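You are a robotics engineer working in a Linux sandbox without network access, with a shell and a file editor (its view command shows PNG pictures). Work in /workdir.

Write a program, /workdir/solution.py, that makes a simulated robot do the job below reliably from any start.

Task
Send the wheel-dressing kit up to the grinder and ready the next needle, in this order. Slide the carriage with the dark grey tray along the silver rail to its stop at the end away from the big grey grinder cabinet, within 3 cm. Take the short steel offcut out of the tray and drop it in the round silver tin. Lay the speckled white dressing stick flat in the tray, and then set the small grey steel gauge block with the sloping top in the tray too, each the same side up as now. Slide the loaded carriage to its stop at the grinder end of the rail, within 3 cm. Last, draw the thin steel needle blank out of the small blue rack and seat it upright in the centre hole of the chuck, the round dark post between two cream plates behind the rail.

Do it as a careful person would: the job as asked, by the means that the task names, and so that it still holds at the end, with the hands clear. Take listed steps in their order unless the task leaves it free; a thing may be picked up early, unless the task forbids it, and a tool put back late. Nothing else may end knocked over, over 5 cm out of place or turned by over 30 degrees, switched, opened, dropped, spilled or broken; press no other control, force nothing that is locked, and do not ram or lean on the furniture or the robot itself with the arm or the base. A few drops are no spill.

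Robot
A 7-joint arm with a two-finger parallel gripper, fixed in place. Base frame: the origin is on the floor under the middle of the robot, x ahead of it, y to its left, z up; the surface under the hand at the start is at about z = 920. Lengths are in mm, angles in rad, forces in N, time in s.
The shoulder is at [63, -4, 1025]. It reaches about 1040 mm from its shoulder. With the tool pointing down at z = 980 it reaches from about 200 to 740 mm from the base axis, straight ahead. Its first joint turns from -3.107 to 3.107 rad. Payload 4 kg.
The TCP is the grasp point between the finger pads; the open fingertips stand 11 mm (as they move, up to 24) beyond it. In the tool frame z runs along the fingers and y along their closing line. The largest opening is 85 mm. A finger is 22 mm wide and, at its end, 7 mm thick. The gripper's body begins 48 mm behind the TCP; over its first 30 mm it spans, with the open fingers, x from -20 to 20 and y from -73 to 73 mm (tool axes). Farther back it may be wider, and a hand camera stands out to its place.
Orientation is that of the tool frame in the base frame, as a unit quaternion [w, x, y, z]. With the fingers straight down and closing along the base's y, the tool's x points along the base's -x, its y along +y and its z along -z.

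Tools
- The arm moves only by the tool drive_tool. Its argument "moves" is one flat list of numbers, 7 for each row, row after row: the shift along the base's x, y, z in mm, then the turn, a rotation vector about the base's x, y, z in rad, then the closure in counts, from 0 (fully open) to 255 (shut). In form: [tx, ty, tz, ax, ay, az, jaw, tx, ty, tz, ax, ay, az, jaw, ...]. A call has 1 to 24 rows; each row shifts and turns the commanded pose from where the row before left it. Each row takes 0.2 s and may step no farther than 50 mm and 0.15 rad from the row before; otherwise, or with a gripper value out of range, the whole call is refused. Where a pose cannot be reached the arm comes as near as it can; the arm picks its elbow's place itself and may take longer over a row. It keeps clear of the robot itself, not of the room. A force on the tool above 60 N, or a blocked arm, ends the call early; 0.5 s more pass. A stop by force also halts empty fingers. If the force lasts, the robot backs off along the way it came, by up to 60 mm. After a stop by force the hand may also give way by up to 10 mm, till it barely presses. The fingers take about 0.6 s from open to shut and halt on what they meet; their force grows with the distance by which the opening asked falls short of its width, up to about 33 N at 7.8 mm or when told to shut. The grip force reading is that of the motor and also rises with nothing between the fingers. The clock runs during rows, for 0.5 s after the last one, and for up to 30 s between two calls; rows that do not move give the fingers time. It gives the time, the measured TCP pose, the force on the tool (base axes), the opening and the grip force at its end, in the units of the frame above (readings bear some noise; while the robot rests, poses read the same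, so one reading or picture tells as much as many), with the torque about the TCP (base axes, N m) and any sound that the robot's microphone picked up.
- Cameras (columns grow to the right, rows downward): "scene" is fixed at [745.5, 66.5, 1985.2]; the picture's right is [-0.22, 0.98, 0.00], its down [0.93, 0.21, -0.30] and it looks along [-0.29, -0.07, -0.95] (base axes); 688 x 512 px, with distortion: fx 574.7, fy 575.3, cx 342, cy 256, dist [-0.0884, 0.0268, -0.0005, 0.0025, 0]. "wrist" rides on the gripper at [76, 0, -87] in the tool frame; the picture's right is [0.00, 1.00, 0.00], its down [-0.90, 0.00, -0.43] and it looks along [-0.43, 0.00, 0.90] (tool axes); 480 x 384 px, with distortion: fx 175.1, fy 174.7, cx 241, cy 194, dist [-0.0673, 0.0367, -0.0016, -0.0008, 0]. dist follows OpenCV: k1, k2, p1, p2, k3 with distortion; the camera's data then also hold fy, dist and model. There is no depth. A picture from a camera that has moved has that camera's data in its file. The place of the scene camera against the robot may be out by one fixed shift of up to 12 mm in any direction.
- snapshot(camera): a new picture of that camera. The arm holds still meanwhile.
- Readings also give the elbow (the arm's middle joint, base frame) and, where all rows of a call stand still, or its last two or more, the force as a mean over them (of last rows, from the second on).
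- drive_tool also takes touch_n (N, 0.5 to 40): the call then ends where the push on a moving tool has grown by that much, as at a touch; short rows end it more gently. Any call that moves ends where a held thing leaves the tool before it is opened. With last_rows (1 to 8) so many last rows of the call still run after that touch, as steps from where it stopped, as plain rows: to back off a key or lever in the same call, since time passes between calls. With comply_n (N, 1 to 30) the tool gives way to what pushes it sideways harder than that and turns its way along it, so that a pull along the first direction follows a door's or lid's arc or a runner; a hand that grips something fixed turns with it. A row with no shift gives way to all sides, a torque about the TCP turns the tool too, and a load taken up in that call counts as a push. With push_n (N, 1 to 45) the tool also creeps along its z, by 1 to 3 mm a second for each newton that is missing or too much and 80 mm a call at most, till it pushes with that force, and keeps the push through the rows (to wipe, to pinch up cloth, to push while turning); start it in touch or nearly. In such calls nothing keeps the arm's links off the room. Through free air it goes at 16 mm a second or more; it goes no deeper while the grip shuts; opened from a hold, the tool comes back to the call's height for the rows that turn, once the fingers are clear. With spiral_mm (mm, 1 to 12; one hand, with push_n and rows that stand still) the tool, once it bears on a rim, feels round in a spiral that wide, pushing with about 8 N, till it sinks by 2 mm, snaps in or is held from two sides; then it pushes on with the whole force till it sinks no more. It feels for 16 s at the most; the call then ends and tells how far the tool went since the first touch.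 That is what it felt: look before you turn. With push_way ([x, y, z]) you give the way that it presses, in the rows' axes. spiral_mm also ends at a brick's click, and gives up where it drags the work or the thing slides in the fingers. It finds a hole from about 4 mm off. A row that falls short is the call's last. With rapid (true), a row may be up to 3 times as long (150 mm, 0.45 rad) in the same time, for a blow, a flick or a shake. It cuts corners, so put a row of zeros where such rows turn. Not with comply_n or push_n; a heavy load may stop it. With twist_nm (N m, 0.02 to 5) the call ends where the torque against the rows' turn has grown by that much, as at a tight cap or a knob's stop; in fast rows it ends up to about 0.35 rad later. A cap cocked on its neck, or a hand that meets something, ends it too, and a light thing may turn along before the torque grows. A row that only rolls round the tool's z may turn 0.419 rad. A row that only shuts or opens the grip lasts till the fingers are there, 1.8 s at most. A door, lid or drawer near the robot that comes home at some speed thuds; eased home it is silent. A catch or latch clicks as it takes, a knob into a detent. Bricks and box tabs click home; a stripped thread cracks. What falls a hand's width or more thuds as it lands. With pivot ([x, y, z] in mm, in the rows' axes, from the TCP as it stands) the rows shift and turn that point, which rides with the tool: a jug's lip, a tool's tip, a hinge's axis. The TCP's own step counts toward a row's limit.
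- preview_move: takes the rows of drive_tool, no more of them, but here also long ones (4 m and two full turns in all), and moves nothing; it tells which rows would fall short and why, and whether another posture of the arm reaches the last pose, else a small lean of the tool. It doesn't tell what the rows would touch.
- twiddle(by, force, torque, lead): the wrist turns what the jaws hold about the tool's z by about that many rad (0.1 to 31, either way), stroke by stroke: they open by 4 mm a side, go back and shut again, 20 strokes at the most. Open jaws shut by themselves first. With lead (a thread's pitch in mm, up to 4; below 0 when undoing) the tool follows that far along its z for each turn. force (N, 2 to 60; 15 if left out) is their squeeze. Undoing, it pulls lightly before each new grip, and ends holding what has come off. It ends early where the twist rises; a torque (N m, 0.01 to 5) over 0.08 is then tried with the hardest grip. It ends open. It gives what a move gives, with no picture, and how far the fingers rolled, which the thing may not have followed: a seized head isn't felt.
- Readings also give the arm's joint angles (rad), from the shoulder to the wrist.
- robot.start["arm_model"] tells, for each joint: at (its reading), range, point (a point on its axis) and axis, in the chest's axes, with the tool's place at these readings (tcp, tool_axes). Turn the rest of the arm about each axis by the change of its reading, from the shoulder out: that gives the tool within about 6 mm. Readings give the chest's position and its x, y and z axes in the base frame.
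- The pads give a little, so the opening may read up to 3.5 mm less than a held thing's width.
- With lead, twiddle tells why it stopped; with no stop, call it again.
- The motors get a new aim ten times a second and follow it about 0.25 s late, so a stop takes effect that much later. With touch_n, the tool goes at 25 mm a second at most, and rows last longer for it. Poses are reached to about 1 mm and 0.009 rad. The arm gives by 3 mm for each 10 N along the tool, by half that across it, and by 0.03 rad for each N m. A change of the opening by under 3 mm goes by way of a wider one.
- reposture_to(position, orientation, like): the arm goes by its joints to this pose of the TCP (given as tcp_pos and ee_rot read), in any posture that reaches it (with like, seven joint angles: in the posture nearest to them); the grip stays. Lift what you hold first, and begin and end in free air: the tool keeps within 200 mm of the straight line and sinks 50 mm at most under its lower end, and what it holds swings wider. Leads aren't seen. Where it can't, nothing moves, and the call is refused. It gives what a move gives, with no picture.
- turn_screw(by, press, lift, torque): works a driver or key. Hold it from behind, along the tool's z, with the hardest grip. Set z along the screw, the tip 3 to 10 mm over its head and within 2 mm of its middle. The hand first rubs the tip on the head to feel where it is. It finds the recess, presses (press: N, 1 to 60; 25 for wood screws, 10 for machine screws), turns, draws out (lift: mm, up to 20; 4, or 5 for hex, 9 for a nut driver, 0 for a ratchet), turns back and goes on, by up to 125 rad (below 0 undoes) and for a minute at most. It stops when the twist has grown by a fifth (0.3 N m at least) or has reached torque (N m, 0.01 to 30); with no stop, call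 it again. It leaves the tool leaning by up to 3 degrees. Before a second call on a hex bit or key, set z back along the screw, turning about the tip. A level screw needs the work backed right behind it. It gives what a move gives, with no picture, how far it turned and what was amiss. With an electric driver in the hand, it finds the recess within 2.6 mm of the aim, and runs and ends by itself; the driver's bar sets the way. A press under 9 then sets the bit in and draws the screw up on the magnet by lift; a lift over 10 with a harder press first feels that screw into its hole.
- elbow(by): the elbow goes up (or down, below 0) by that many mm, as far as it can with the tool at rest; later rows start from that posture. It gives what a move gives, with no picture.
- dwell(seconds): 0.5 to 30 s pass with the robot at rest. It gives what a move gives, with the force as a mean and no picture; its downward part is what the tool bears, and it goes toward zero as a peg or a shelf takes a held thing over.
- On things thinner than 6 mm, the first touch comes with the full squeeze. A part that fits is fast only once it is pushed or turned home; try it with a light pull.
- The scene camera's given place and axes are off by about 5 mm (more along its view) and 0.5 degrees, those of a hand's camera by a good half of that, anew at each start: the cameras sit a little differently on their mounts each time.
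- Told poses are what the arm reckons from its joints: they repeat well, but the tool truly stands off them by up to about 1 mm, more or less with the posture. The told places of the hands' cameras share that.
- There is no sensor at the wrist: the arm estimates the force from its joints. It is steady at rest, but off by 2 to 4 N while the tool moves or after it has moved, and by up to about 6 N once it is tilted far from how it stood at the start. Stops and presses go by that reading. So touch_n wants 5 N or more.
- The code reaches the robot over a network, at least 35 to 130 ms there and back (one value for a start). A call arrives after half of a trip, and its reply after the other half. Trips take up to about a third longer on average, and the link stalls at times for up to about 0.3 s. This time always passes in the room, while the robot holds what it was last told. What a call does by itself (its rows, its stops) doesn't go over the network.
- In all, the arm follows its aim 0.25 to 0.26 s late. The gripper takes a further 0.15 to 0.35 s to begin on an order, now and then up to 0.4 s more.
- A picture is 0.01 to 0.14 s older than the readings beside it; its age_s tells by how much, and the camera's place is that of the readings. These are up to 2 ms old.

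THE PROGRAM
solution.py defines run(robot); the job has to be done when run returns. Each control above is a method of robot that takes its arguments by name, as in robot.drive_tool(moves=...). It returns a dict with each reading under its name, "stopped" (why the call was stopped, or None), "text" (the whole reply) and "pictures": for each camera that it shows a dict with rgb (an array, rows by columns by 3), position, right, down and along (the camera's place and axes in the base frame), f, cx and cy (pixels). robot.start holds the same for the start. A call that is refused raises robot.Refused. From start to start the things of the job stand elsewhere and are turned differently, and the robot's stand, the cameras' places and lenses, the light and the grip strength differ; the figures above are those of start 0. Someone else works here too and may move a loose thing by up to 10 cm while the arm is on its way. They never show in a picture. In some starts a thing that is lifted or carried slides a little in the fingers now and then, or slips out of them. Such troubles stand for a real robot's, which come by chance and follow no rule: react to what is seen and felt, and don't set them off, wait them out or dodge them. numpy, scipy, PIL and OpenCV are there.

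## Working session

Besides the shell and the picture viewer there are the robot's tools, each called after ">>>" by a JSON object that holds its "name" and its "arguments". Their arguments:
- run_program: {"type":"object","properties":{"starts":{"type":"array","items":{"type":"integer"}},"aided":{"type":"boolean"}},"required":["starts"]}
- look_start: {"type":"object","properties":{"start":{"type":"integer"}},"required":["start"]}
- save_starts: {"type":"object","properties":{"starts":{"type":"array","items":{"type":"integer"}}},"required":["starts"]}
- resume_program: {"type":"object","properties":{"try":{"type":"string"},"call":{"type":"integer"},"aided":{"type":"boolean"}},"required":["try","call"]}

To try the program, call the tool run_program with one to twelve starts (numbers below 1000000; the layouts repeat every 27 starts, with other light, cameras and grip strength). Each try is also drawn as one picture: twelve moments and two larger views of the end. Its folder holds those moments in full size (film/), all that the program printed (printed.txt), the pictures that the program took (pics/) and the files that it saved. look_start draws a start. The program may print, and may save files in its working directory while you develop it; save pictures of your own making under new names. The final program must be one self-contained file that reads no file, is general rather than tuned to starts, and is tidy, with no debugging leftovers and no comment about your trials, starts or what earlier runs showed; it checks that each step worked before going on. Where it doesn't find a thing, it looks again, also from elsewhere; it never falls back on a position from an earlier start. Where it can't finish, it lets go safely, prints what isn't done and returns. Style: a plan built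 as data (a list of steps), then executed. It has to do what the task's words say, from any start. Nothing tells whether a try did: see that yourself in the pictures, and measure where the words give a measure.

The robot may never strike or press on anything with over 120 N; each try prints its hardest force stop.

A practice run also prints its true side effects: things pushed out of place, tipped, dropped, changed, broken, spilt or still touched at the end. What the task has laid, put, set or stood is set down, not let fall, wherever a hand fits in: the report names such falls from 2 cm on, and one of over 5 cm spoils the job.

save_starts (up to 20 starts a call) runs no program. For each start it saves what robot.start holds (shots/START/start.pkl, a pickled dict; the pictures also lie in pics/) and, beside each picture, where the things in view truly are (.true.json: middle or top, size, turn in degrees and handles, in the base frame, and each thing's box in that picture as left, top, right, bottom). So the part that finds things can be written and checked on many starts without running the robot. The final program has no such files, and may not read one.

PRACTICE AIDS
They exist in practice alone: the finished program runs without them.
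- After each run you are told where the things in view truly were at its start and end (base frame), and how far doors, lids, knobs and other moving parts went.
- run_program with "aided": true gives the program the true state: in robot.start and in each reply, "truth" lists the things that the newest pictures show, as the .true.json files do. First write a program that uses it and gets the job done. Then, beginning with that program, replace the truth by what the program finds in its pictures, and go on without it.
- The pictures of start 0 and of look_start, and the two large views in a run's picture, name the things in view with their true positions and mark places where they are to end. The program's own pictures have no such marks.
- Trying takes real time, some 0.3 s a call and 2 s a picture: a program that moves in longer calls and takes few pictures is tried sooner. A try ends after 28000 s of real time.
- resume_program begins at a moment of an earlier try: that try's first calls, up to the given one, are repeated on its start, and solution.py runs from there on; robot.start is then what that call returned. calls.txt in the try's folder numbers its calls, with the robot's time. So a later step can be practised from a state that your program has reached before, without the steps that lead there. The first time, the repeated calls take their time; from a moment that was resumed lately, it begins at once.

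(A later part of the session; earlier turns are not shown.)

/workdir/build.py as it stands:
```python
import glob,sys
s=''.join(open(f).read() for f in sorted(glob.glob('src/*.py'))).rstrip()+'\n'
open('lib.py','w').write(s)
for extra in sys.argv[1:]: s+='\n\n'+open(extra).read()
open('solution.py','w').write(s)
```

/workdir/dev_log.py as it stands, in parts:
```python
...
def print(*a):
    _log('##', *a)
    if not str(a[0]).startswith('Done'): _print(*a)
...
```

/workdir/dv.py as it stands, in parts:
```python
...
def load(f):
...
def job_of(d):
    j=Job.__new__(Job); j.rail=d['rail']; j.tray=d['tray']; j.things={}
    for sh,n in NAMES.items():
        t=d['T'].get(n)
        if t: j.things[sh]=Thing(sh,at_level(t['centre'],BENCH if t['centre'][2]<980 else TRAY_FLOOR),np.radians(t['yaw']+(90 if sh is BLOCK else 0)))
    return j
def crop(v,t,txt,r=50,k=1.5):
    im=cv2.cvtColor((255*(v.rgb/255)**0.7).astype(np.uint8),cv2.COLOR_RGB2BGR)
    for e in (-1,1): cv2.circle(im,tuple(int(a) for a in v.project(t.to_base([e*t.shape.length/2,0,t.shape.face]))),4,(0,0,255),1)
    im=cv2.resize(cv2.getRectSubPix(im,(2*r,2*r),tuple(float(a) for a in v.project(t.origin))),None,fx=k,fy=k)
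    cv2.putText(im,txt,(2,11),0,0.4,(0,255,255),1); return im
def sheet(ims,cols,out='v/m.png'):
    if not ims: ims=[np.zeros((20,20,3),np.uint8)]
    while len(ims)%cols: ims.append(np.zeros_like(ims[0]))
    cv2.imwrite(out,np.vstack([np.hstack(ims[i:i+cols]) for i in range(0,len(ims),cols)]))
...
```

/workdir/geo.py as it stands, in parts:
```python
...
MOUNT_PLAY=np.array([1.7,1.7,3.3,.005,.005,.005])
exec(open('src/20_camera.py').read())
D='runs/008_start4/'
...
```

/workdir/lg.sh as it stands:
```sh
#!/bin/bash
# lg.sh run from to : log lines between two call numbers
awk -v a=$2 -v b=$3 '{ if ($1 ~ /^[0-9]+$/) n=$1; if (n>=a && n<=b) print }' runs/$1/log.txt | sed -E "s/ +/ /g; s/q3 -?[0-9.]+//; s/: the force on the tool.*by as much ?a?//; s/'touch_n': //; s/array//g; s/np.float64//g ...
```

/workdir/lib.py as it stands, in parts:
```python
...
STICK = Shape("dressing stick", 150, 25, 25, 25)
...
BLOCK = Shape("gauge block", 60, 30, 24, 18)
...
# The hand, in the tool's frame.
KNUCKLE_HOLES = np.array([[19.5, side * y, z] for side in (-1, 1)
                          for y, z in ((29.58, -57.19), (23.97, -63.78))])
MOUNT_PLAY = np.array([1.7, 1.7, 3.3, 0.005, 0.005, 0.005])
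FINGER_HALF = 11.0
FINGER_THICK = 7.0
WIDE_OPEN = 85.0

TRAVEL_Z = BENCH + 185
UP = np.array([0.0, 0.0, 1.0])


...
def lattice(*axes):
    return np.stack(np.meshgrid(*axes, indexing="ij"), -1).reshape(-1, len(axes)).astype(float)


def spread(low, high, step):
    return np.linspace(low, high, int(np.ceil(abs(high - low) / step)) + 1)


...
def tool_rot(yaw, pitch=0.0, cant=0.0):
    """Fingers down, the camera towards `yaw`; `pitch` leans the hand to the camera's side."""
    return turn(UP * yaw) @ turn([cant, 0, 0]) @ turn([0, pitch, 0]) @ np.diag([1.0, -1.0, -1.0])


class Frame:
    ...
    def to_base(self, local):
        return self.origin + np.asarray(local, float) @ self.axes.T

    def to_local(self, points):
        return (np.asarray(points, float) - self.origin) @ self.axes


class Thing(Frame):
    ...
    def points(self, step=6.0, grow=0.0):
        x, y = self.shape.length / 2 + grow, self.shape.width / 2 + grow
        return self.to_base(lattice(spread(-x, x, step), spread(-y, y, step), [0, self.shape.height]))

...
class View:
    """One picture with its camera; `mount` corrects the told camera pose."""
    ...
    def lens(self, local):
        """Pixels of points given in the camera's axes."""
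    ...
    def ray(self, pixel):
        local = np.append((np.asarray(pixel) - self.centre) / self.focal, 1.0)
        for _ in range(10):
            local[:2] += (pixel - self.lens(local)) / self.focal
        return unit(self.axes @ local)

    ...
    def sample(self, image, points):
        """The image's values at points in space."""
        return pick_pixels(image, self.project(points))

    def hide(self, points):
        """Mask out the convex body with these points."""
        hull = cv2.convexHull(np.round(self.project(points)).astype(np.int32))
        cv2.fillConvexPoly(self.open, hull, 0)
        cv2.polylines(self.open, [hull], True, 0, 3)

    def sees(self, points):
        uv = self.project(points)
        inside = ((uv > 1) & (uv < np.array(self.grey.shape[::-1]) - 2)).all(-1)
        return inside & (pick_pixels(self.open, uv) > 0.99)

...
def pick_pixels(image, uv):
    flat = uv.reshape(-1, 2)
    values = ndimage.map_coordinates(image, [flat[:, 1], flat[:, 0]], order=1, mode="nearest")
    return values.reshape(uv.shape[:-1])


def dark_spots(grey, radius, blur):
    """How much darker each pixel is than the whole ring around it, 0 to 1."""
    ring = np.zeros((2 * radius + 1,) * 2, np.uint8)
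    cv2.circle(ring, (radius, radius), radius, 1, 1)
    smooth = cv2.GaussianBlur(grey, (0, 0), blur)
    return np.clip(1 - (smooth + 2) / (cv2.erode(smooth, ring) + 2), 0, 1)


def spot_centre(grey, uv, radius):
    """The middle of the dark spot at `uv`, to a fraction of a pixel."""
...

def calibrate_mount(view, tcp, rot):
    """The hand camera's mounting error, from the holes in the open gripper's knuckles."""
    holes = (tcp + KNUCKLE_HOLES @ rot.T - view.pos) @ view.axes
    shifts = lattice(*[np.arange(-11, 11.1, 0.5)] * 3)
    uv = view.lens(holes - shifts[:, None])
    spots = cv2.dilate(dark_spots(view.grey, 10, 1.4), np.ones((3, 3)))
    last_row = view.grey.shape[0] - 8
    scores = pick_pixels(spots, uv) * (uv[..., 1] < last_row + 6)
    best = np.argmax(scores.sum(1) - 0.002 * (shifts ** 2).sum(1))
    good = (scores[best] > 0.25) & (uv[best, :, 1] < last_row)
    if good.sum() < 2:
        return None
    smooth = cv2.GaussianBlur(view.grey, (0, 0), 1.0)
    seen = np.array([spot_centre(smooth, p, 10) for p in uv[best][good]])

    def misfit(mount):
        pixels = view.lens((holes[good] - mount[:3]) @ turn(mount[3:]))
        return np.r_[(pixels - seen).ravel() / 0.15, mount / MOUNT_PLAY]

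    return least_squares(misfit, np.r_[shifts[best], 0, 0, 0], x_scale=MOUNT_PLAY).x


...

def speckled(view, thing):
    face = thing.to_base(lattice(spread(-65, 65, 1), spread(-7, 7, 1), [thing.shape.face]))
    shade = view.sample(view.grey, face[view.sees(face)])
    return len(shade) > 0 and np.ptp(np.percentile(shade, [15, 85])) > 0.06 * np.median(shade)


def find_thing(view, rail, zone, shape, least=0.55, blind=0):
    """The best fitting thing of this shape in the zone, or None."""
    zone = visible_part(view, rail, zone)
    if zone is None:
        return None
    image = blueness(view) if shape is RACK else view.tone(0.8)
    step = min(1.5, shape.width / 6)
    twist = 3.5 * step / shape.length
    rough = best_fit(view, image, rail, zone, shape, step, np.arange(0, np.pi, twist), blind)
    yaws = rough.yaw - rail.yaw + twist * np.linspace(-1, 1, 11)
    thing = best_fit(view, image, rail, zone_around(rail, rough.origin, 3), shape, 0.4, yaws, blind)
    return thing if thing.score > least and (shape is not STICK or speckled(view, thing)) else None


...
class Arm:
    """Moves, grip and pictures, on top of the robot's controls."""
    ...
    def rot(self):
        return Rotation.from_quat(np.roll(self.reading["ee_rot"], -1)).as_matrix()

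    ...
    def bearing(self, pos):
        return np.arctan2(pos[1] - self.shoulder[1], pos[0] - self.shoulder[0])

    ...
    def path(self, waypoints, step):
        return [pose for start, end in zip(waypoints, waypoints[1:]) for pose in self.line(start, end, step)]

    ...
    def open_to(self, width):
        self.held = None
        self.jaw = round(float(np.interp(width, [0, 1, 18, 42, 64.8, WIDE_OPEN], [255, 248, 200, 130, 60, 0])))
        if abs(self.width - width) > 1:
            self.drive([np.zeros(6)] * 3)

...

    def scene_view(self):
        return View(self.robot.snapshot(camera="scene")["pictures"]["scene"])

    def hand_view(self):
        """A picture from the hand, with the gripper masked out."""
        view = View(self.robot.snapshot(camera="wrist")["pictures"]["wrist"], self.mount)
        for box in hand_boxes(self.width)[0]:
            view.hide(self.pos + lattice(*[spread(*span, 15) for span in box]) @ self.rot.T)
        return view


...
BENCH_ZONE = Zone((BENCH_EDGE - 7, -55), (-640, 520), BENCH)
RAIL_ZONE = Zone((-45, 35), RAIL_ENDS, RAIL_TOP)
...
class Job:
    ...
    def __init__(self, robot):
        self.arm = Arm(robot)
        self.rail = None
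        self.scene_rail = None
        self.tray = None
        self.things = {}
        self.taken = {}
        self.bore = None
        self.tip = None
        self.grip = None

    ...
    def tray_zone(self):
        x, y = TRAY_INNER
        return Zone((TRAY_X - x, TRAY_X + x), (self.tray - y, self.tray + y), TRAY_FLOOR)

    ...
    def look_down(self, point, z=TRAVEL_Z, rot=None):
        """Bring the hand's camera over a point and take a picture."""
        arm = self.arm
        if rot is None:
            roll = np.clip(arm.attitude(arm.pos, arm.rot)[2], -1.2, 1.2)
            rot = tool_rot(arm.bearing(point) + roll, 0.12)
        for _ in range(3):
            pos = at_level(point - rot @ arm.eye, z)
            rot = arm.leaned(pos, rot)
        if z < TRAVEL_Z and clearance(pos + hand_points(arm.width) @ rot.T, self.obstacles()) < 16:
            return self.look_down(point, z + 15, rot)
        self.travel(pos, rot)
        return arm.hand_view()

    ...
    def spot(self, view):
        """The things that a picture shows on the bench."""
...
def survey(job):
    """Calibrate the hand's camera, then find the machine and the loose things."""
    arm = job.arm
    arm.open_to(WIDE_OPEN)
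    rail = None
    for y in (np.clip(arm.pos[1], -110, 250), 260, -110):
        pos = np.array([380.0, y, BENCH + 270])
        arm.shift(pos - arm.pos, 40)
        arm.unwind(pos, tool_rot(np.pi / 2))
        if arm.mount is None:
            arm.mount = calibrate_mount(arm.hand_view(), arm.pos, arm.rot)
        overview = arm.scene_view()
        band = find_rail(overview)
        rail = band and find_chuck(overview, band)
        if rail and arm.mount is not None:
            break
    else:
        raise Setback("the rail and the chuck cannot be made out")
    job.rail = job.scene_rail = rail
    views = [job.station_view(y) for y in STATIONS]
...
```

```bash
cd /workdir && ./lg.sh 015_start14 88 185 | grep -v "^[0-9]* drive" | head -100; cat > sh.py <<'EOF'
import sys
from dv import *
run=sys.argv[1]; ims=[]
for n in sys.argv[3:]:
    r=run
    if ':' in n: r,n=n.split(':')
    d=load('runs/%s/v%03d.pkl'%(r,int(n))); im=cv2.cvtColor(d['view'].rgb.astype(np.uint8),cv2.COLOR_RGB2BGR)
    im=cv2.resize(im,(480,384)); cv2.putText(im,n,(2,14),0,0.5,(0,255,255),1); ims.append(im)
sheet(ims,int(sys.argv[2]))
EOF
python3 sh.py 015_start14 3 58 67 72 90 92 015_start16:3
```

```text
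90 snap wrist
92 snap wrist
94 snap wrist
 saw rack [400.8 -0.4 920. ] 0 0.82 err [0.8 0.6]
96 snap wrist
 saw rack [401.3 1.9 920. ] 5 0.94 err [1.3 2.9]
97 snap scene
 saw rack [402.9 1.9 920. ] 0 0.79 err [2.9 2.9]
 saw tin [ 417.7 -148.8 920. ] 0 0.84 err [3.7 3.2]
 saw gauge block [464.9 445.9 920. ] 136 0.86 err [2.9 6.9]
 saw card pack [406.8 651.2 920. ] 89 0.74 err [4.8 6.2]
99 snap wrist
101 snap wrist
 saw rack [399.8 -0.3 920. ] 0 0.85 err [-0.2 0.7]
103 snap wrist
 saw gauge block [460.8 439.3 920. ] 136 0.82 err [-1.2 0.3]
105 snap wrist
 saw rack [401. -1.1 920. ] 179 0.84 err [ 1. -0.1]
 saw tin [ 413.9 -149.8 920. ] 0 0.83 err [-0.1 2.2]
107 snap wrist
 saw gauge block [457.1 437. 920. ] 129 0.6 err [-4.9 -2. ]
109 snap wrist
 saw tin [ 414.3 -151.5 920. ] 0 0.85 err [0.3 0.5]
111 snap wrist
## lay the dressing stick in the tray: the dressing stick is nowhere to be seen
112 snap scene
 saw rack [402.8 1.9 920. ] 0 0.81 err [2.8 2.9]
 saw tin [ 417.7 -148.8 920. ] 0 0.84 err [3.7 3.2]
 saw gauge block [464.9 445.9 920. ] 136 0.86 err [2.9 6.9]
 saw card pack [407.2 651.5 920. ] 89 0.74 err [5.2 6.5]
 saw dressing stick [568.3 278.5 984. ] 90 0.82 err [4.3 4.5]
 saw dressing stick [563.6 280.9 952. ] 89 0.75 err [-0.4 6.9]
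114 snap wrist
 saw rack [401.8 2.7 920. ] 5 0.93 err [1.8 3.7]
116 snap wrist
 saw rack [397.6 12.3 920. ] 15 0.55 err [-2.4 13.3]
118 snap wrist
 saw rack [401.6 -0.7 920. ] 177 0.84 err [1.6 0.3]
120 snap wrist
 saw rack [401.7 2.4 920. ] 7 0.89 err [1.7 3.4]
122 snap wrist
124 snap wrist
 saw rack [400.2 0.4 920. ] 179 0.85 err [0.2 1.4]
126 snap wrist
 saw gauge block [460.8 439.2 920. ] 136 0.82 err [-1.2 0.2]
128 snap wrist
 saw rack [401.4 -0.6 920. ] 0 0.85 err [1.4 0.4]
 saw tin [ 413.6 -149.8 920. ] 0 0.81 err [-0.4 2.2]
 saw dressing stick [ 535.9 -156.1 920. ] 89 0.46 err [ -28.1 -430.1]
130 snap wrist
 saw tin [ 414.7 -151.8 920. ] 0 0.85 err [0.7 0.2]
132 snap wrist
 saw tin [ 414.3 -151.6 920. ] 0 0.85 err [0.3 0.4]
134 snap wrist
 saw tin [ 415. -152.6 920. ] 0 0.85 err [ 1. -0.6]
136 snap wrist
 saw tin [ 414.7 -152.2 920. ] 0 0.85 err [ 0.7 -0.2]
138 snap wrist
 saw gauge block [457.1 436.6 920. ] 131 0.67 err [-4.9 -2.4]
140 snap wrist
 saw tin [ 414.3 -151.5 920. ] 0 0.85 err [0.3 0.5]
142 snap wrist
## lay the dressing stick in the tray: the dressing stick is nowhere to be seen
143 snap scene
 saw rack [402.8 1.9 920. ] 0 0.81 err [2.8 2.9]
 saw tin [ 417.7 -148.8 920. ] 0 0.84 err [3.7 3.2]
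 saw gauge block [464.9 445.9 920. ] 136 0.86 err [2.9 6.9]
 saw card pack [407.2 651.5 920. ] 89 0.74 err [5.2 6.5]
 saw dressing stick [568.3 278.5 984. ] 90 0.82 err [4.3 4.5]
 saw dressing stick [563.6 280.9 952. ] 89 0.74 err [-0.4 6.9]
145 snap wrist
 saw rack [401.7 2. 920. ] 5 0.93 err [1.7 3. ]
147 snap wrist
 saw dressing stick [563.8 274. 984. ] 90 0.8 err [-0.2 0. ]
 grasp [ 563.78 274.03 1010.09] z [ 0. 0. -1.] y [1. 0.01 0. ] 35 [ 0. 0. 26.09] gap 10.2
150 snap wrist
 saw dressing stick [564.4 274.6 984. ] 90 0.81 err [0.4 0.6]
155 snap wrist (' stick', [561.0, 273.0, 1022.0], -90.0, 1)
162 snap wrist
164 snap wrist
166 snap wrist
 saw rack [401.2 0.8 920. ] 0 0.82 err [1.2 1.8]
168 snap wrist
 saw rack [402.1 1.8 920. ] 2 0.96 err [2.1 2.8]
169 snap scene
 saw rack [402.8 1.9 920. ] 0 0.79 err [2.8 2.9]
 saw tin [ 417.7 -148.8 920. ] 0 0.84 err [3.7 3.2]
 saw gauge block [464.9 445.9 920. ] 136 0.86 err [2.9 6.9]
 saw card pack [407.1 651.5 920. ] 89 0.74 err [5.1 6.5]
 saw dressing stick [565.2 316.4 984. ] 94 0.48 err [ 4.2 43.4]
 saw dressing stick [560.2 318.4 952. ] 94 0.47 err [-0.8 45.4]
171 snap wrist
 saw dressing stick [560.8 273.6 984. ] 90 0.81 err [-0.2 0.6]
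## Done: lay the dressing stick in the tray
173 snap wrist
 saw gauge block [460.8 439.5 920. ] 136 0.83 err [-1.2 0.5]
 grasp [460.8 439.52 945.8 ] z [ 0. 0. -1.] y [0.69 0.72 0. ] 48 [ 0. 0. 25.8] gap 31.1
176 snap wrist
 saw gauge block [460.6 440.4 920. ] 140 0.5 err [-1.4 1.4]
181 snap wrist (' block', [591.0, 172.0, 1033.0], 90.0, 1)
```

View /workdir/v/m.png

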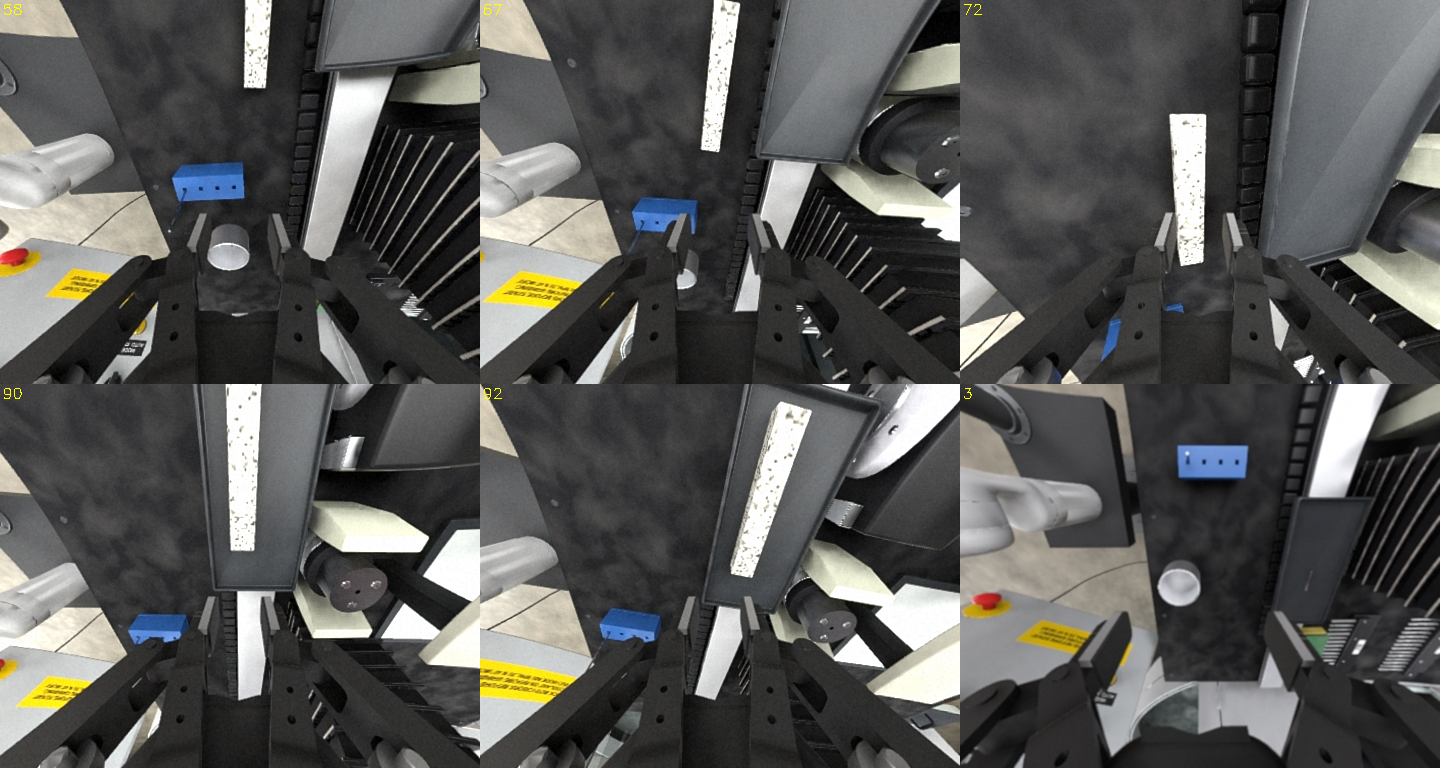

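```bash
cd /workdir && cat > t4.py <<'EOF'
import glob,sys
from dv import *
import lib
def sc(view,tcp,rot):
    holes = (tcp + KNUCKLE_HOLES @ rot.T - view.pos) @ view.axes
    shifts = lattice(*[np.arange(-11, 11.1, 0.5)] * 3)
    uv = view.lens(holes - shifts[:, None])
    spots = cv2.dilate(dark_spots(view.grey, 10, 1.4), np.ones((3, 3)))
    last_row = view.grey.shape[0] - 8
    scores = pick_pixels(spots, uv) * (uv[..., 1] < last_row + 6)
    tot=scores.sum(1) - 0.002 * (shifts ** 2).sum(1)
    best = np.argmax(tot)
    far=np.abs(uv-uv[best]).max((1,2))>12
    return scores[best],uv[best],shifts[best],tot[best],tot[far].max(), pick_pixels(view.grey,uv[best]+[12,0])
out=[]
for f in sorted(glob.glob('runs/015_start*/v00[37].pkl'))+['runs/015_start16/v0%d.pkl'%n for n in (11,15,19)]:
    d=pickle.load(open(f,'rb'))
    if d['cam']!='wrist' or d['mount'] is not None: continue
    d=load(f); r=sc(d['view'],d['pos'],d['rot']); print(f[5:],r[0],r[1][:,1].round(),r[2],round(r[3],2),round(r[4],2),r[5].round())
for s in range(120):
    r=lib.Arm.__new__(lib.Arm); r.reading=st=pickle.load(open('shots/%d/start.pkl'%s,'rb'))
    q=sc(View(st['pictures']['wrist']),r.pos,r.rot); out.append((np.sort(q[0])[-2],s,q))
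for a,s,r in sorted(out,key=lambda o:o[0])[:10]: print(s,r[0],r[1][:,1].round(),r[2],round(r[3],2),round(r[4],2),r[5].round())
EOF
python3 t4.py; python3 - <<'EOF'
import sys; sys.path.insert(0,'/workdir')
from dv import *
ims=[]
for n in (3,19):
    d=load('/workdir/runs/015_start16/v%03d.pkl'%n); im=np.clip(d['view'].rgb[280:]*4,0,255).astype(np.uint8); ims.append(cv2.resize(im,None,fx=2.5,fy=2.5))
sheet(ims,1,'/workdir/v/m.png')
EOF
```

```text
015_start10/v003.pkl [0.75 0.83 0.55 0.77] [313. 339. 313. 339.] [ 1.   1.5 -1.5] 2.89 1.53 [44. 42. 43. 45.]
015_start11/v003.pkl [0.73 0.81 0.7  0.7 ] [323. 352. 323. 352.] [-1.  1.  1.] 2.94 1.52 [36. 36. 36. 36.]
015_start12/v003.pkl [0.77 0.84 0.69 0.78] [342. 376. 341. 376.] [ 0. -3.  3.] 3.05 1.81 [48. 51. 53. 53.]
015_start13/v003.pkl [0.69 0.82 0.7  0.81] [338. 370. 338. 371.] [-0.5 -3.   2. ] 2.99 1.48 [33. 31. 33. 35.]
015_start14/v003.pkl [0.75 0.8  0.62 0.78] [325. 354. 325. 353.] [2.  0.  0.5] 2.94 1.5 [55. 55. 53. 56.]
015_start15/v003.pkl [0.78 0.84 0.74 0.79] [333. 364. 333. 364.] [-2.  -1.5  1.5] 3.14 1.59 [44. 43. 45. 45.]
015_start16/v003.pkl [0.   0.13 0.   0.66] [337. 374. 338. 376.] [-4.   1.5  7. ] 0.66 0.61 [171.  20.  36.  50.]
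015_start16/v007.pkl [0.   0.71 0.22 0.  ] [341. 377. 340. 373.] [ 8.5 -2.   4. ] 0.75 0.74 [ 50.  50. 162.  20.]
015_start17/v003.pkl [0.7  0.79 0.63 0.75] [336. 367. 336. 367.] [-1.5 -4.  -0.5] 2.83 1.42 [45. 46. 49. 49.]
015_start7/v003.pkl [0.64 0.73 0.53 0.72] [314. 339. 314. 338.] [ 0.   0.  -3.5] 2.59 1.32 [36. 34. 38. 38.]
015_start9/v003.pkl [0.74 0.78 0.66 0.77] [340. 375. 339. 374.] [ 0.5 -1.5  4. ] 2.91 1.47 [34. 33. 35. 35.]
015_start16/v011.pkl [0.   0.07 0.   0.67] [337. 374. 337. 376.] [-3.   2.   7.5] 0.61 0.61 [167.  13.  33.  44.]
015_start16/v015.pkl [0.   0.22 0.   0.65] [337. 375. 338. 377.] [-3.5  2.   7.5] 0.72 0.68 [172.  17.  34.  45.]
015_start16/v019.pkl [0.57 0.   0.46 0.  ] [376. 434. 374. 430.] [ 1.5 -3.  11. ] 0.77 0.71 [47. 46. 48. 50.]
16 [0.   0.42 0.   0.83] [335. 372. 335. 373.] [-2.5  3.   7.5] 1.11 1.04 [60. 27. 48. 64.]
64 [0.53 0.67 0.64 0.8 ] [310. 332. 310. 332.] [ 0.5 -1.  -7. ] 2.54 1.4 [39. 39. 43. 46.]
22 [0.69 0.69 0.69 0.78] [308. 331. 308. 331.] [-0.5  1.  -5.5] 2.78 1.44 [57. 59. 62. 63.]
6 [0.69 0.68 0.69 0.83] [314. 340. 314. 340.] [ 1.5  2.5 -0.5] 2.88 1.48 [51. 52. 55. 54.]
108 [0.55 0.7  0.66 0.74] [309. 333. 308. 332.] [-2.   1.5 -4. ] 2.6 1.36 [58. 59. 61. 61.]
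47 [0.7  0.67 0.65 0.81] [301. 322. 300. 322.] [-1.5  2.5 -7. ] 2.71 1.38 [47. 47. 58. 58.]
94 [0.71 0.71 0.69 0.83] [315. 341. 314. 340.] [-0.5  2.  -1. ] 2.92 1.49 [46. 50. 59. 61.]
44 [0.65 0.71 0.65 0.75] [326. 355. 325. 353.] [ 3.  -0.5  0. ] 2.74 1.35 [65. 70. 73. 76.]
81 [0.69 0.72 0.64 0.75] [313. 338. 313. 338.] [-2.5  1.5 -2.5] 2.77 1.36 [57. 62. 60. 61.]
110 [0.64 0.72 0.66 0.77] [314. 340. 314. 339.] [ 0.   1.5 -1.5] 2.78 1.39 [70. 72. 74. 76.]
```

View /workdir/v/m.png

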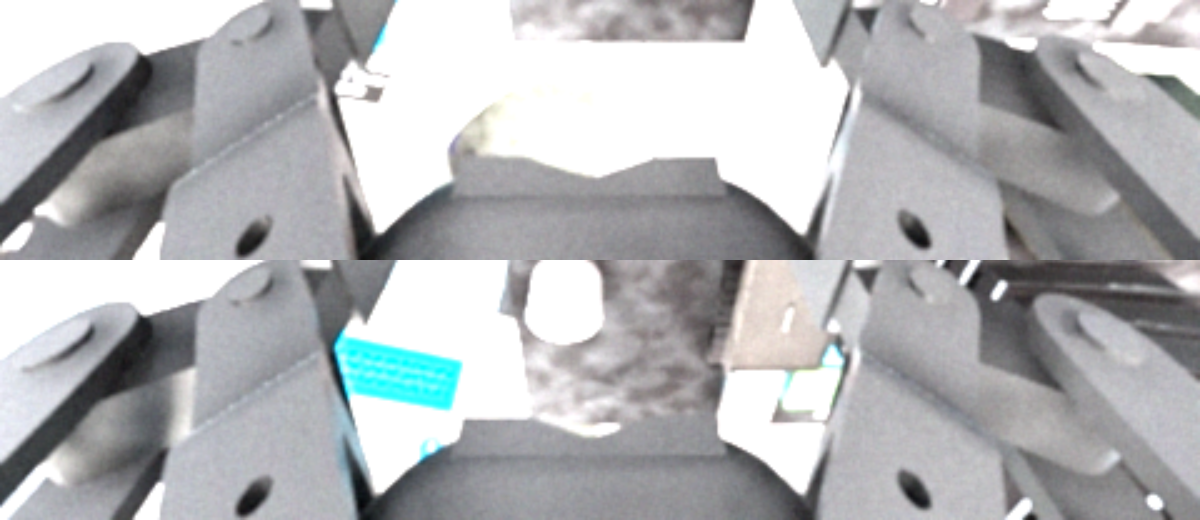

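```bash
cd /workdir && cat > t5.py <<'EOF'
import glob,sys
from dv import *
rows=[]
for f in sorted(glob.glob('runs/01[2-5]_start*/v*.pkl')):
    d=pickle.load(open(f,'rb'))
    if d['cam']!='wrist' or d['mount'] is None or d['held'] or not(42<d['width']<43.5) or 'start16' in f: continue
    if rows and rows[-1][0]==f.split('/')[1]: continue
    d=load(f); v=d['view']; sp=dark_spots(v.grey,11,1.4); sp[:265]=0; sp[:,:120]=0; sp[:,360:]=0; sp[:,205:275]=0
    sm=cv2.GaussianBlur(v.grey,(0,0),1.0); P=[]
    for k in range(4):
        r,c=np.unravel_index(sp.argmax(),sp.shape); s=sp[r,c]; cv2.circle(sp,(int(c),int(r)),14,0,-1)
        uv=spot_centre(sm,(c,r),10); o=d['rot'].T@(v.pos-d['pos']); w=d['rot'].T@v.ray(uv); p=o+w*(19.5-o[0])/w[0]
        P.append((np.sign(p[1]),-p[2],p[1],p[2],uv[1],s))
    P=np.array(sorted(P)); rows.append((f.split('/')[1],P)); print(f[5:],d['width'],P[:,2:4].ravel(),P[:,4].round(),P[:,5])
print(np.median([r[1][:,2:4] for r in rows],0))
EOF
python3 t5.py
```

```text
012_start0/v097.pkl 42.8 [-20.4  -52.29 -17.68 -60.46  19.98 -51.86  17.6  -60.25] [300. 326. 299. 326.] [0.5  0.76 0.53 0.76]
012_start1/v052.pkl 42.8 [-20.22 -52.17 -17.74 -60.39  19.52 -52.04  17.08 -60.35] [313. 345. 312. 344.] [0.61 0.8  0.58 0.75]
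012_start3/v054.pkl 42.8 [-19.02 -52.36 -16.65 -60.72  20.6  -52.33  18.24 -60.51] [315. 347. 316. 347.] [0.8  0.8  0.7  0.81]
012_start4/v053.pkl 42.7 [-20.45 -52.1  -18.01 -60.47  19.8  -52.24  17.31 -60.61] [297. 324. 297. 323.] [0.6  0.66 0.68 0.72]
012_start5/v058.pkl 42.9 [-20.35 -52.16 -17.93 -60.5   19.67 -52.18  17.24 -60.52] [310. 342. 310. 342.] [0.64 0.76 0.62 0.73]
013_start2/v048.pkl 42.7 [-19.61 -52.35 -17.1  -60.72  20.44 -52.43  18.   -60.8 ] [293. 320. 294. 320.] [0.48 0.76 0.52 0.61]
013_start4/v049.pkl 42.7 [-19.93 -52.66 -17.49 -60.88  19.77 -52.59  17.35 -60.93] [298. 324. 297. 324.] [0.62 0.67 0.62 0.61]
013_start6/v059.pkl 42.9 [-16.87 -60.51  20.59 -52.05  35.5  -55.57  18.09 -60.35] [325. 298. 308. 325.] [0.69 0.58 0.46 0.71]
013_start7/v049.pkl 42.8 [-20.15 -51.89 -17.72 -60.17  19.99 -51.99  17.38 -60.27] [298. 324. 299. 324.] [0.55 0.72 0.51 0.65]
013_start8/v049.pkl 42.9 [-20.94 -51.44 -18.32 -59.81  19.7  -51.29  17.3  -59.77] [321. 355. 319. 354.] [0.74 0.84 0.74 0.81]
013_start9/v049.pkl 42.9 [-19.85 -51.45 -17.29 -59.85  20.72 -51.49  18.27 -59.98] [319. 353. 318. 353.] [0.73 0.83 0.61 0.67]
015_start10/v055.pkl 42.9 [-20.46 -51.43 -17.98 -59.78  19.93 -51.46  17.49 -59.86] [297. 324. 297. 324.] [0.59 0.75 0.55 0.58]
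015_start11/v051.pkl 42.7 [-21.05 -52.3  -18.36 -60.52  19.16 -52.02  16.74 -60.27] [305. 335. 304. 334.] [0.42 0.64 0.62 0.83]
015_start12/v050.pkl 42.9 [-20.08 -51.64 -17.58 -60.02  20.29 -51.67  17.85 -60.01] [321. 356. 320. 354.] [0.66 0.86 0.77 0.79]
015_start13/v051.pkl 42.8 [-19.88 -51.79 -17.41 -60.17  20.24 -51.83  17.84 -60.11] [319. 353. 319. 351.] [0.65 0.76 0.71 0.83]
015_start14/v056.pkl 42.8 [-32.83 -57.8  -17.37 -60.22  20.3  -52.02  17.78 -60.29] [326. 336. 308. 337.] [0.59 0.76 0.59 0.77]
015_start15/v050.pkl 42.8 [-20.57 -52.29 -17.89 -60.58  20.06 -52.08  17.56 -60.47] [313. 345. 313. 345.] [0.71 0.8  0.7  0.85]
015_start17/v050.pkl 42.7 [-20.16 -52.16 -34.46 -57.55 -17.7  -60.44  17.5  -60.49] [318. 337. 348. 349.] [0.76 0.57 0.88 0.75]
015_start7/v059.pkl 42.8 [-20.08 -52.01 -17.48 -60.17  19.97 -51.88  17.53 -60.2 ] [298. 324. 298. 324.] [0.54 0.73 0.53 0.63]
015_start9/v054.pkl 42.9 [-20.35 -51.36 -17.78 -59.76  20.26 -51.4   17.86 -59.89] [319. 353. 318. 353.] [0.73 0.85 0.62 0.74]
[[-20.19 -52.16]
 [-17.7  -60.2 ]
 [ 19.98 -52.02]
 [ 17.54 -60.28]]
```

```bash
cd /workdir && python3 - <<'EOF'
import re
def sub(f,a,b):
    s=open(f).read(); assert s.count(a)==1,(f,a,s.count(a)); open(f,'w').write(s.replace(a,b))
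sub('src/00_head.py','''KNUCKLE_HOLES = np.array([[19.5, side * y, z] for side in (-1, 1)
                          for y, z in ((29.58, -57.19), (23.97, -63.78))])
MOUNT_PLAY = np.array([1.7, 1.7, 3.3, 0.005, 0.005, 0.005])
FINGER_HALF = 11.0
FINGER_THICK = 7.0
WIDE_OPEN = 85.0
''','''FINGER_HALF = 11.0
FINGER_THICK = 7.0
WIDE_OPEN = 85.0
KNUCKLE_HOLES = {WIDE_OPEN: [[19.5, 29.58, -57.19], [19.5, 23.97, -63.78]],
                 43.0: [[19.5, 20.1, -52.1], [19.5, 17.6, -60.3]]}
MOUNT_PLAY = np.array([1.7, 1.7, 3.3, 0.005, 0.005, 0.005])
''')
s=open('src/20_camera.py').read()
a=s.index('def calibrate_mount'); b=s.index('    smooth = cv2.GaussianBlur(view.grey, (0, 0), 1.0)\n    seen')
s=s[:a]+'''def calibrate_mount(view, tcp, rot, opening):
    """The hand camera's mounting error, from the pairs of holes in the gripper's knuckles, or None."""
    pairs = np.array(KNUCKLE_HOLES[opening])[:, None] * [[1, -1, 1], [1, 1, 1]]
    holes = (tcp + pairs @ rot.T - view.pos) @ view.axes
    shifts = lattice(*[spread(-5 * play, 5 * play, 0.5) for play in MOUNT_PLAY[:3]])
    uv = view.lens(holes - shifts[:, None, None])
    spots = cv2.dilate(dark_spots(view.grey, 10, 1.4), np.ones((3, 3)))
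    shown = (uv[..., 1] < view.grey.shape[0] - 8).all(2)
    scores = (pick_pixels(spots, uv).min(2) - 0.25) * shown
    best = np.argmax(scores.sum(1) - 0.005 * ((shifts / MOUNT_PLAY[:3]) ** 2).sum(1))
    good = scores[best] > 0
    if not good[0]:
        return None
'''+s[b:]
open('src/20_camera.py','w').write(s)
sub('src/60_steps.py','''    arm.open_to(WIDE_OPEN)
    rail = None
''','''    rail = None
''')
sub('src/60_steps.py','''        if arm.mount is None:
            arm.mount = calibrate_mount(arm.hand_view(), arm.pos, arm.rot)
''','''        arm.calibrate()
''')
sub('src/40_arm.py','''    def scene_view(self):''','''    def calibrate(self):
        for opening in KNUCKLE_HOLES:
            if self.mount is None:
                self.open_to(opening)
                self.mount = calibrate_mount(self.hand_view(), self.pos, self.rot, opening)
        self.open_to(WIDE_OPEN)

    def scene_view(self):''')
EOF
cat > ed.py <<'EOF'
def sub(f,a,b):
    f='/workdir/src/'+f; s=open(f).read(); assert s.count(a)==1,(f,a,s.count(a)); open(f,'w').write(s.replace(a,b))
def between(f,a,b,new):
    f='/workdir/src/'+f; s=open(f).read(); i=s.index(a); j=s.index(b,i); open(f,'w').write(s[:i]+new+s[j:])
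EOF
python3 build.py dev_log.py; cat > t4.py <<'EOF'
import glob,sys
from dv import *
import lib
for f in ['runs/015_start16/v%03d.pkl'%n for n in (3,7,11,15,19)]:
    d=load(f); print(calibrate_mount(d['view'],d['pos'],d['rot'],85))
for f in sorted(glob.glob('runs/015_start16/v*.pkl')):
    d=pickle.load(open(f,'rb'))
    if d['cam']=='wrist' and 42<d['width']<44:
        pic=dict(d['pic']); pic['rgb']=cv2.imdecode(pic['rgb'],1); print(f,calibrate_mount(View(pic),d['pos'],d['rot'],43),d['mount'])
M=[]
for s in range(120):
    r=lib.Arm.__new__(lib.Arm); r.reading=st=pickle.load(open('shots/%d/start.pkl'%s,'rb'))
    m=calibrate_mount(View(st['pictures']['wrist']),r.pos,r.rot,85)
    if m is None: print(s,None)
    else: M.append(m)
print(np.std(M,0),np.min(M,0),np.max(M,0))
EOF
python3 t4.py
cat > t6.py <<'EOF'
import glob,sys
from dv import *
import lib
R=[]
for f in sorted(glob.glob('runs/01[2-5]_start*/v*.pkl')):
    d=pickle.load(open(f,'rb')); t=d['T'].get('white dressing stick')
    if not t or d['rail'] is None or d['cam']!='wrist' or t['centre'][2] not in (932,996) or (d['held'] and 'stick' in d['held'][0]): continue
    if np.hypot(*(np.array(t['centre'])-d['pos'])[:2])>200: continue
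    d=load(f); v=d['view']; th=job_of(d).things[STICK]
    face = th.to_base(lattice(spread(-65, 65, 1), spread(-7, 7, 1), [25]))
    if v.sees(face).mean()<0.5: continue
    sh=v.sample(v.grey, face[v.sees(face)]); m=np.median(sh)
    R.append((f.split('/')[1],np.ptp(np.percentile(sh,[15,85]))/m,np.ptp(np.percentile(sh,[4,70]))/m,m))
for k in sorted(set(r[0] for r in R)):
    a=np.array([r[1:] for r in R if r[0]==k]); print(k,len(a),a.min(0),np.median(a,0))
EOF
python3 t6.py
```

```text
012_start0 18 [  0.17   0.27 160.02] [  0.22   0.34 234.69]
012_start1 6 [  0.16   0.19 201.09] [  0.19   0.31 236.39]
012_start2 13 [  0.08   0.14 224.12] [  0.16   0.23 242.64]
012_start3 8 [  0.19   0.3  179.47] [  0.24   0.34 204.02]
012_start4 12 [  0.23   0.34 155.96] [  0.27   0.38 198.45]
012_start5 10 [  0.17   0.23 175.4 ] [  0.21   0.31 205.02]
013_start2 12 [  0.09   0.19 200.46] [  0.16   0.24 237.39]
013_start4 9 [  0.21   0.33 166.49] [  0.25   0.37 201.6 ]
013_start6 12 [  0.12   0.18 192.96] [  0.19   0.28 216.94]
013_start7 10 [  0.12   0.23 177.5 ] [  0.23   0.34 220.48]
013_start8 8 [  0.17   0.27 182.55] [  0.18   0.28 223.1 ]
013_start9 10 [  0.17   0.26 164.96] [  0.22   0.31 206.12]
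014_start10 17 [  0.18   0.21 191.38] [  0.21   0.29 212.16]
014_start2 5 [  0.14   0.19 230.04] [  0.16   0.24 233.64]
014_start8 3 [  0.17   0.26 236.38] [  0.18   0.28 237.77]
014_start9 23 [  0.17   0.24 186.  ] [  0.22   0.28 206.33]
015_start10 15 [  0.17   0.2  165.8 ] [  0.22   0.32 211.08]
015_start11 10 [  0.18   0.25 170.9 ] [  0.23   0.33 201.54]
015_start12 9 [  0.09   0.24 219.79] [  0.15   0.33 253.04]
015_start13 9 [  0.18   0.2  147.34] [  0.22   0.31 189.66]
015_start14 41 [  0.01   0.07 196.61] [  0.07   0.21 253.37]
015_start15 16 [  0.13   0.28 181.44] [  0.22   0.33 217.24]
015_start16 10 [  0.11   0.2  192.61] [  0.21   0.31 229.13]
015_start17 10 [  0.18   0.25 171.16] [  0.22   0.32 223.5 ]
015_start7 10 [  0.11   0.24 191.1 ] [  0.22   0.33 219.18]
015_start9 12 [  0.2    0.25 161.88] [  0.22   0.33 202.15]Traceback (most recent call last):
  File "/workdir/t4.py", line 5, in <module>
    d=load(f); print(calibrate_mount(d['view'],d['pos'],d['rot'],85))
                     ~~~~~~~~~~~~~~~^^^^^^^^^^^^^^^^^^^^^^^^^^^^^^^^
  File "/workdir/lib.py", line 318, in calibrate_mount
    seen = np.array([spot_centre(smooth, p, 10) for p in uv[best][good]])
                     ~~~~~~~~~~~^^^^^^^^^^^^^^^
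  File "/workdir/lib.py", line 296, in spot_centre
    patch = cv2.getRectSubPix(grey, reach.shape, tuple(uv))
cv2.error: OpenCV(4.12.0) :-1: error: (-5:Bad argument) in function 'getRectSubPix'
> Overload resolution failed:
>  - Can't parse 'center'. Sequence item with index 0 has a wrong type
>  - Can't parse 'center'. Sequence item with index 0 has a wrong type
```

```bash
cd /workdir && python3 - <<'EOF'
from ed import *
sub('20_camera.py','for p in uv[best][good]])','for p in uv[best, good].reshape(-1, 2)])')
sub('20_camera.py','np.r_[(pixels - seen).ravel() / 0.15','np.r_[(pixels.ravel() - seen.ravel()) / 0.15')
sub('50_job.py','rot = tool_rot(arm.bearing(point) + roll, 0.12)','rot = tool_rot(arm.bearing(point) + roll, -0.06)')
sub('30_find.py','np.ptp(np.percentile(shade, [15, 85])) > 0.06','np.ptp(np.percentile(shade, [2, 70])) > 0.08')
EOF
python3 build.py dev_log.py; python3 t4.py
cat > t6.py <<'EOF'
import glob,sys
from dv import *
import lib
lib.speckled=lambda v,t:True
fs=sorted(glob.glob('runs/01[35]_start*/v*.pkl'))[int(sys.argv[1])::4]
n=0
for f in fs:
    d=pickle.load(open(f,'rb')); t=d['T'].get('white dressing stick')
    if not t or d['tray'] is None or d['held']: continue
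    d=load(f); v=d['view']; j=job_of(d); th=j.things[STICK]; n+=1
    for zn,z in (('b',BENCH_ZONE),('t',j.tray_zone()),('r',RAIL_ZONE)):
        s=find_thing(v,d['rail'],z,STICK,0.45)
        if s and np.linalg.norm((s.origin-th.origin)[:2])>40:
            face = s.to_base(lattice(spread(-65, 65, 1), spread(-7, 7, 1), [25]))
            sh=v.sample(v.grey, face[v.sees(face)]); m=np.median(sh)
            print(f[5:],d['cam'],zn,d['rail'].to_local(s.origin).round(),round(float(s.score),2),(np.ptp(np.percentile(sh,[15,85]))/m).round(2),(np.ptp(np.percentile(sh,[2,70]))/m).round(2),m.round())
print(n)
EOF
(timeout 500 python3 t6.py 0 > o1.txt &  timeout 500 python3 t6.py 2 > o2.txt; wait); cat o1.txt o2.txt
```

```text
[ 1.01 -1.78 11.97  0.    0.    0.  ]
[ 1.21 -2.05 11.9   0.    0.    0.  ]
[ 1.39 -1.75 12.06  0.    0.    0.  ]
[ 1.39 -1.7  11.98  0.    0.    0.  ]
[ 1.28 -1.69 11.8   0.    0.    0.  ]
runs/015_start16/v067.pkl [ 1.37 -1.57 11.75  0.    0.    0.  ] [ 1.28 -1.69 11.8   0.    0.    0.  ]
[1.58 1.68 3.32 0.   0.   0.  ] [-3.74 -4.35 -7.6  -0.02 -0.01 -0.01] [ 3.83  3.93 11.76  0.    0.01  0.01]
013_start2/v060.pkl wrist b [-187. -141.  920.] 0.53 0.67 0.76 127.0
013_start2/v093.pkl wrist b [-55. 101. 920.] 0.48 0.87 0.84 51.0
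013_start6/v138.pkl wrist b [-61.   8. 920.] 0.6 0.6 0.87 32.0
013_start7/v097.pkl wrist b [-60.   3. 920.] 0.57 0.81 0.92 32.0
013_start8/v099.pkl wrist b [-59. -33. 920.] 0.55 0.88 0.93 34.0
013_start9/v105.pkl wrist b [-178.  -26.  920.] 0.53 0.32 0.69 141.0
015_start11/v086.pkl wrist r [-35. 153. 952.] 0.47 0.25 0.86 198.0
015_start11/v102.pkl wrist b [ -57. -111.  920.] 0.53 0.77 0.98 29.0
015_start12/v097.pkl wrist b [-60. -64. 920.] 0.59 0.52 0.76 40.0
015_start14/v128.pkl wrist b [ -55. -324.  920.] 0.46 0.36 0.64 37.0
015_start14/v200.pkl wrist b [-197. -171.  920.] 0.5 0.83 0.86 138.0
015_start15/v126.pkl wrist b [ -69. -207.  920.] 0.52 0.4 0.6 29.0
015_start7/v075.pkl wrist b [-60. -23. 920.] 0.47 1.17 1.2 16.0
015_start7/v109.pkl wrist b [-60. -45. 920.] 0.56 0.67 0.87 30.0
015_start9/v112.pkl wrist b [-178.  -16.  920.] 0.53 0.33 0.67 154.0
106
013_start4/v025.pkl wrist b [ -54. -268.  920.] 0.48 0.79 0.96 19.0
013_start4/v102.pkl wrist b [ -59. -219.  920.] 0.52 0.4 0.73 25.0
013_start6/v145.pkl wrist b [-69. -90. 920.] 0.55 0.35 0.48 36.0
013_start7/v104.pkl wrist b [-175.  -25.  920.] 0.55 0.37 0.69 152.0
013_start8/v106.pkl wrist b [-109.  -67.  920.] 0.54 0.78 0.97 158.0
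013_start9/v098.pkl wrist b [-61. -13. 920.] 0.49 0.7 0.84 28.0
015_start10/v102.pkl wrist b [-56.  -4. 920.] 0.51 1.05 1.06 35.0
015_start12/v104.pkl wrist b [-75.  17. 920.] 0.48 0.79 0.91 49.0
015_start13/v045.pkl wrist b [ -57. -381.  920.] 0.51 0.33 0.43 21.0
015_start13/v096.pkl wrist b [ -57. -173.  920.] 0.47 0.36 0.61 24.0
015_start14/v101.pkl wrist b [-217. -192.  920.] 0.48 0.6 0.61 127.0
015_start14/v124.pkl wrist b [-217. -194.  920.] 0.5 0.61 0.62 125.0
015_start14/v204.pkl wrist b [ -56. -305.  920.] 0.57 0.4 0.79 33.0
015_start15/v085.pkl wrist b [-153. -144.  920.] 0.52 0.95 1.03 74.0
015_start15/v119.pkl wrist b [ -60. -110.  920.] 0.6 0.62 0.93 31.0
015_start16/v117.pkl wrist b [ -56. -218.  920.] 0.52 0.4 0.65 31.0
015_start17/v047.pkl wrist t [ 10. 185. 984.] 0.45 2.07 1.3 70.0
015_start17/v064.pkl wrist b [-119.  -96.  920.] 0.54 0.23 0.75 114.0
015_start7/v117.pkl wrist b [-175.  -30.  920.] 0.55 0.34 0.68 151.0
015_start9/v072.pkl wrist r [  6.  67. 952.] 0.49 0.24 0.7 218.0
015_start9/v105.pkl wrist b [-62.  -3. 920.] 0.49 0.72 0.91 28.0
106
```

```bash
cd /workdir && python3 - <<'EOF'
from ed import *
between('30_find.py','def speckled','def find_thing','''def speckled_white(view, thing):
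    face = thing.to_base(lattice(spread(-65, 65, 1), spread(-7, 7, 1), [thing.shape.face]))
    shade = view.sample(view.grey, face[view.sees(face)])
    specks, dim, white = np.percentile(shade, [2, 25, 70]) if len(shade) else (0, 0, 0)
    return white > 110 and dim > 0.72 * white and specks < 0.92 * white


''')
sub('30_find.py','or speckled(view','or speckled_white(view')
EOF
python3 build.py dev_log.py
cat > t6.py <<'EOF'
import glob,sys
from dv import *
import lib
fs=sorted(glob.glob('runs/01[35]_start*/v*.pkl'))[int(sys.argv[1])::4]
out=[]
for f in fs:
    d=pickle.load(open(f,'rb'))
    if d['tray'] is None or d['held']: continue
    d=load(f); v=d['view']; j=job_of(d); T=dict(j.things); j.taken={}
    res=[(t,'b') for t in j.spot(v).values()]
    for sh in (STICK,BLOCK):
        for zn,z in (('b',BENCH_ZONE),('t',j.tray_zone()),('r',RAIL_ZONE)):
            s=find_thing(v,d['rail'],z,sh,0.45)
            if s: res.append((s,zn))
            if s and zn=='t' and sh is STICK: v.hide(s.points(30,1))
    for s,zn in res:
        th=T.get(s.shape)
        if th is None: continue
        e=np.linalg.norm((s.origin-th.origin)); 
        out.append((s.shape.name,zn,float(s.score),e,np.linalg.norm((s.origin-v.pos)[:2]),d['cam'],crop(v,s,'%s %s %.2f %d'%(s.shape.name[-5:],zn,s.score,e),60,1.3),f))
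pickle.dump(out,open('v/o%s.pkl'%sys.argv[1],'wb'))
EOF
(timeout 560 python3 t6.py 1 > o1.txt &  timeout 560 python3 t6.py 3 > o2.txt; wait); cat o1.txt o2.txt; python3 - <<'EOF'
from dv import *
o=pickle.load(open('v/o1.pkl','rb'))+pickle.load(open('v/o3.pkl','rb'))
for n in sorted(set(r[0] for r in o)):
    for zn in 'btr':
        a=[r[2] for r in o if r[0]==n and r[1]==zn and r[3]<10 and r[4]<70]; b=sorted([round(r[2],2) for r in o if r[0]==n and r[1]==zn and r[3]>=14])[::-1]
        if a or b: print(n,zn,len(a),np.percentile(a,[0,10,50]) if a else '',len(b),b[:12])
sheet([r[6] for r in sorted(o,key=lambda r:-r[2]) if r[3]>=14][:40],10)
EOF
```

```text
Traceback (most recent call last):
  File "<stdin>", line 2, in <module>
FileNotFoundError: [Errno 2] No such file or directory: 'v/o1.pkl'
```

View /workdir/v/m.png

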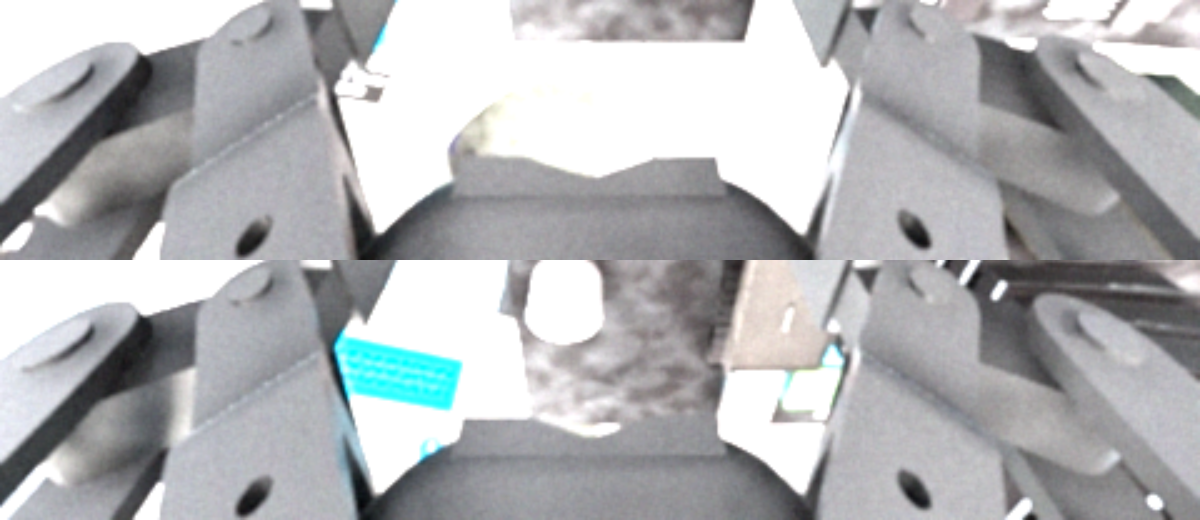

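```bash
cd /workdir && (OMP_NUM_THREADS=1 nohup python3 t6.py 1 > o1.txt 2>&1 &) ; sleep 1
```

```text
(no output)
```

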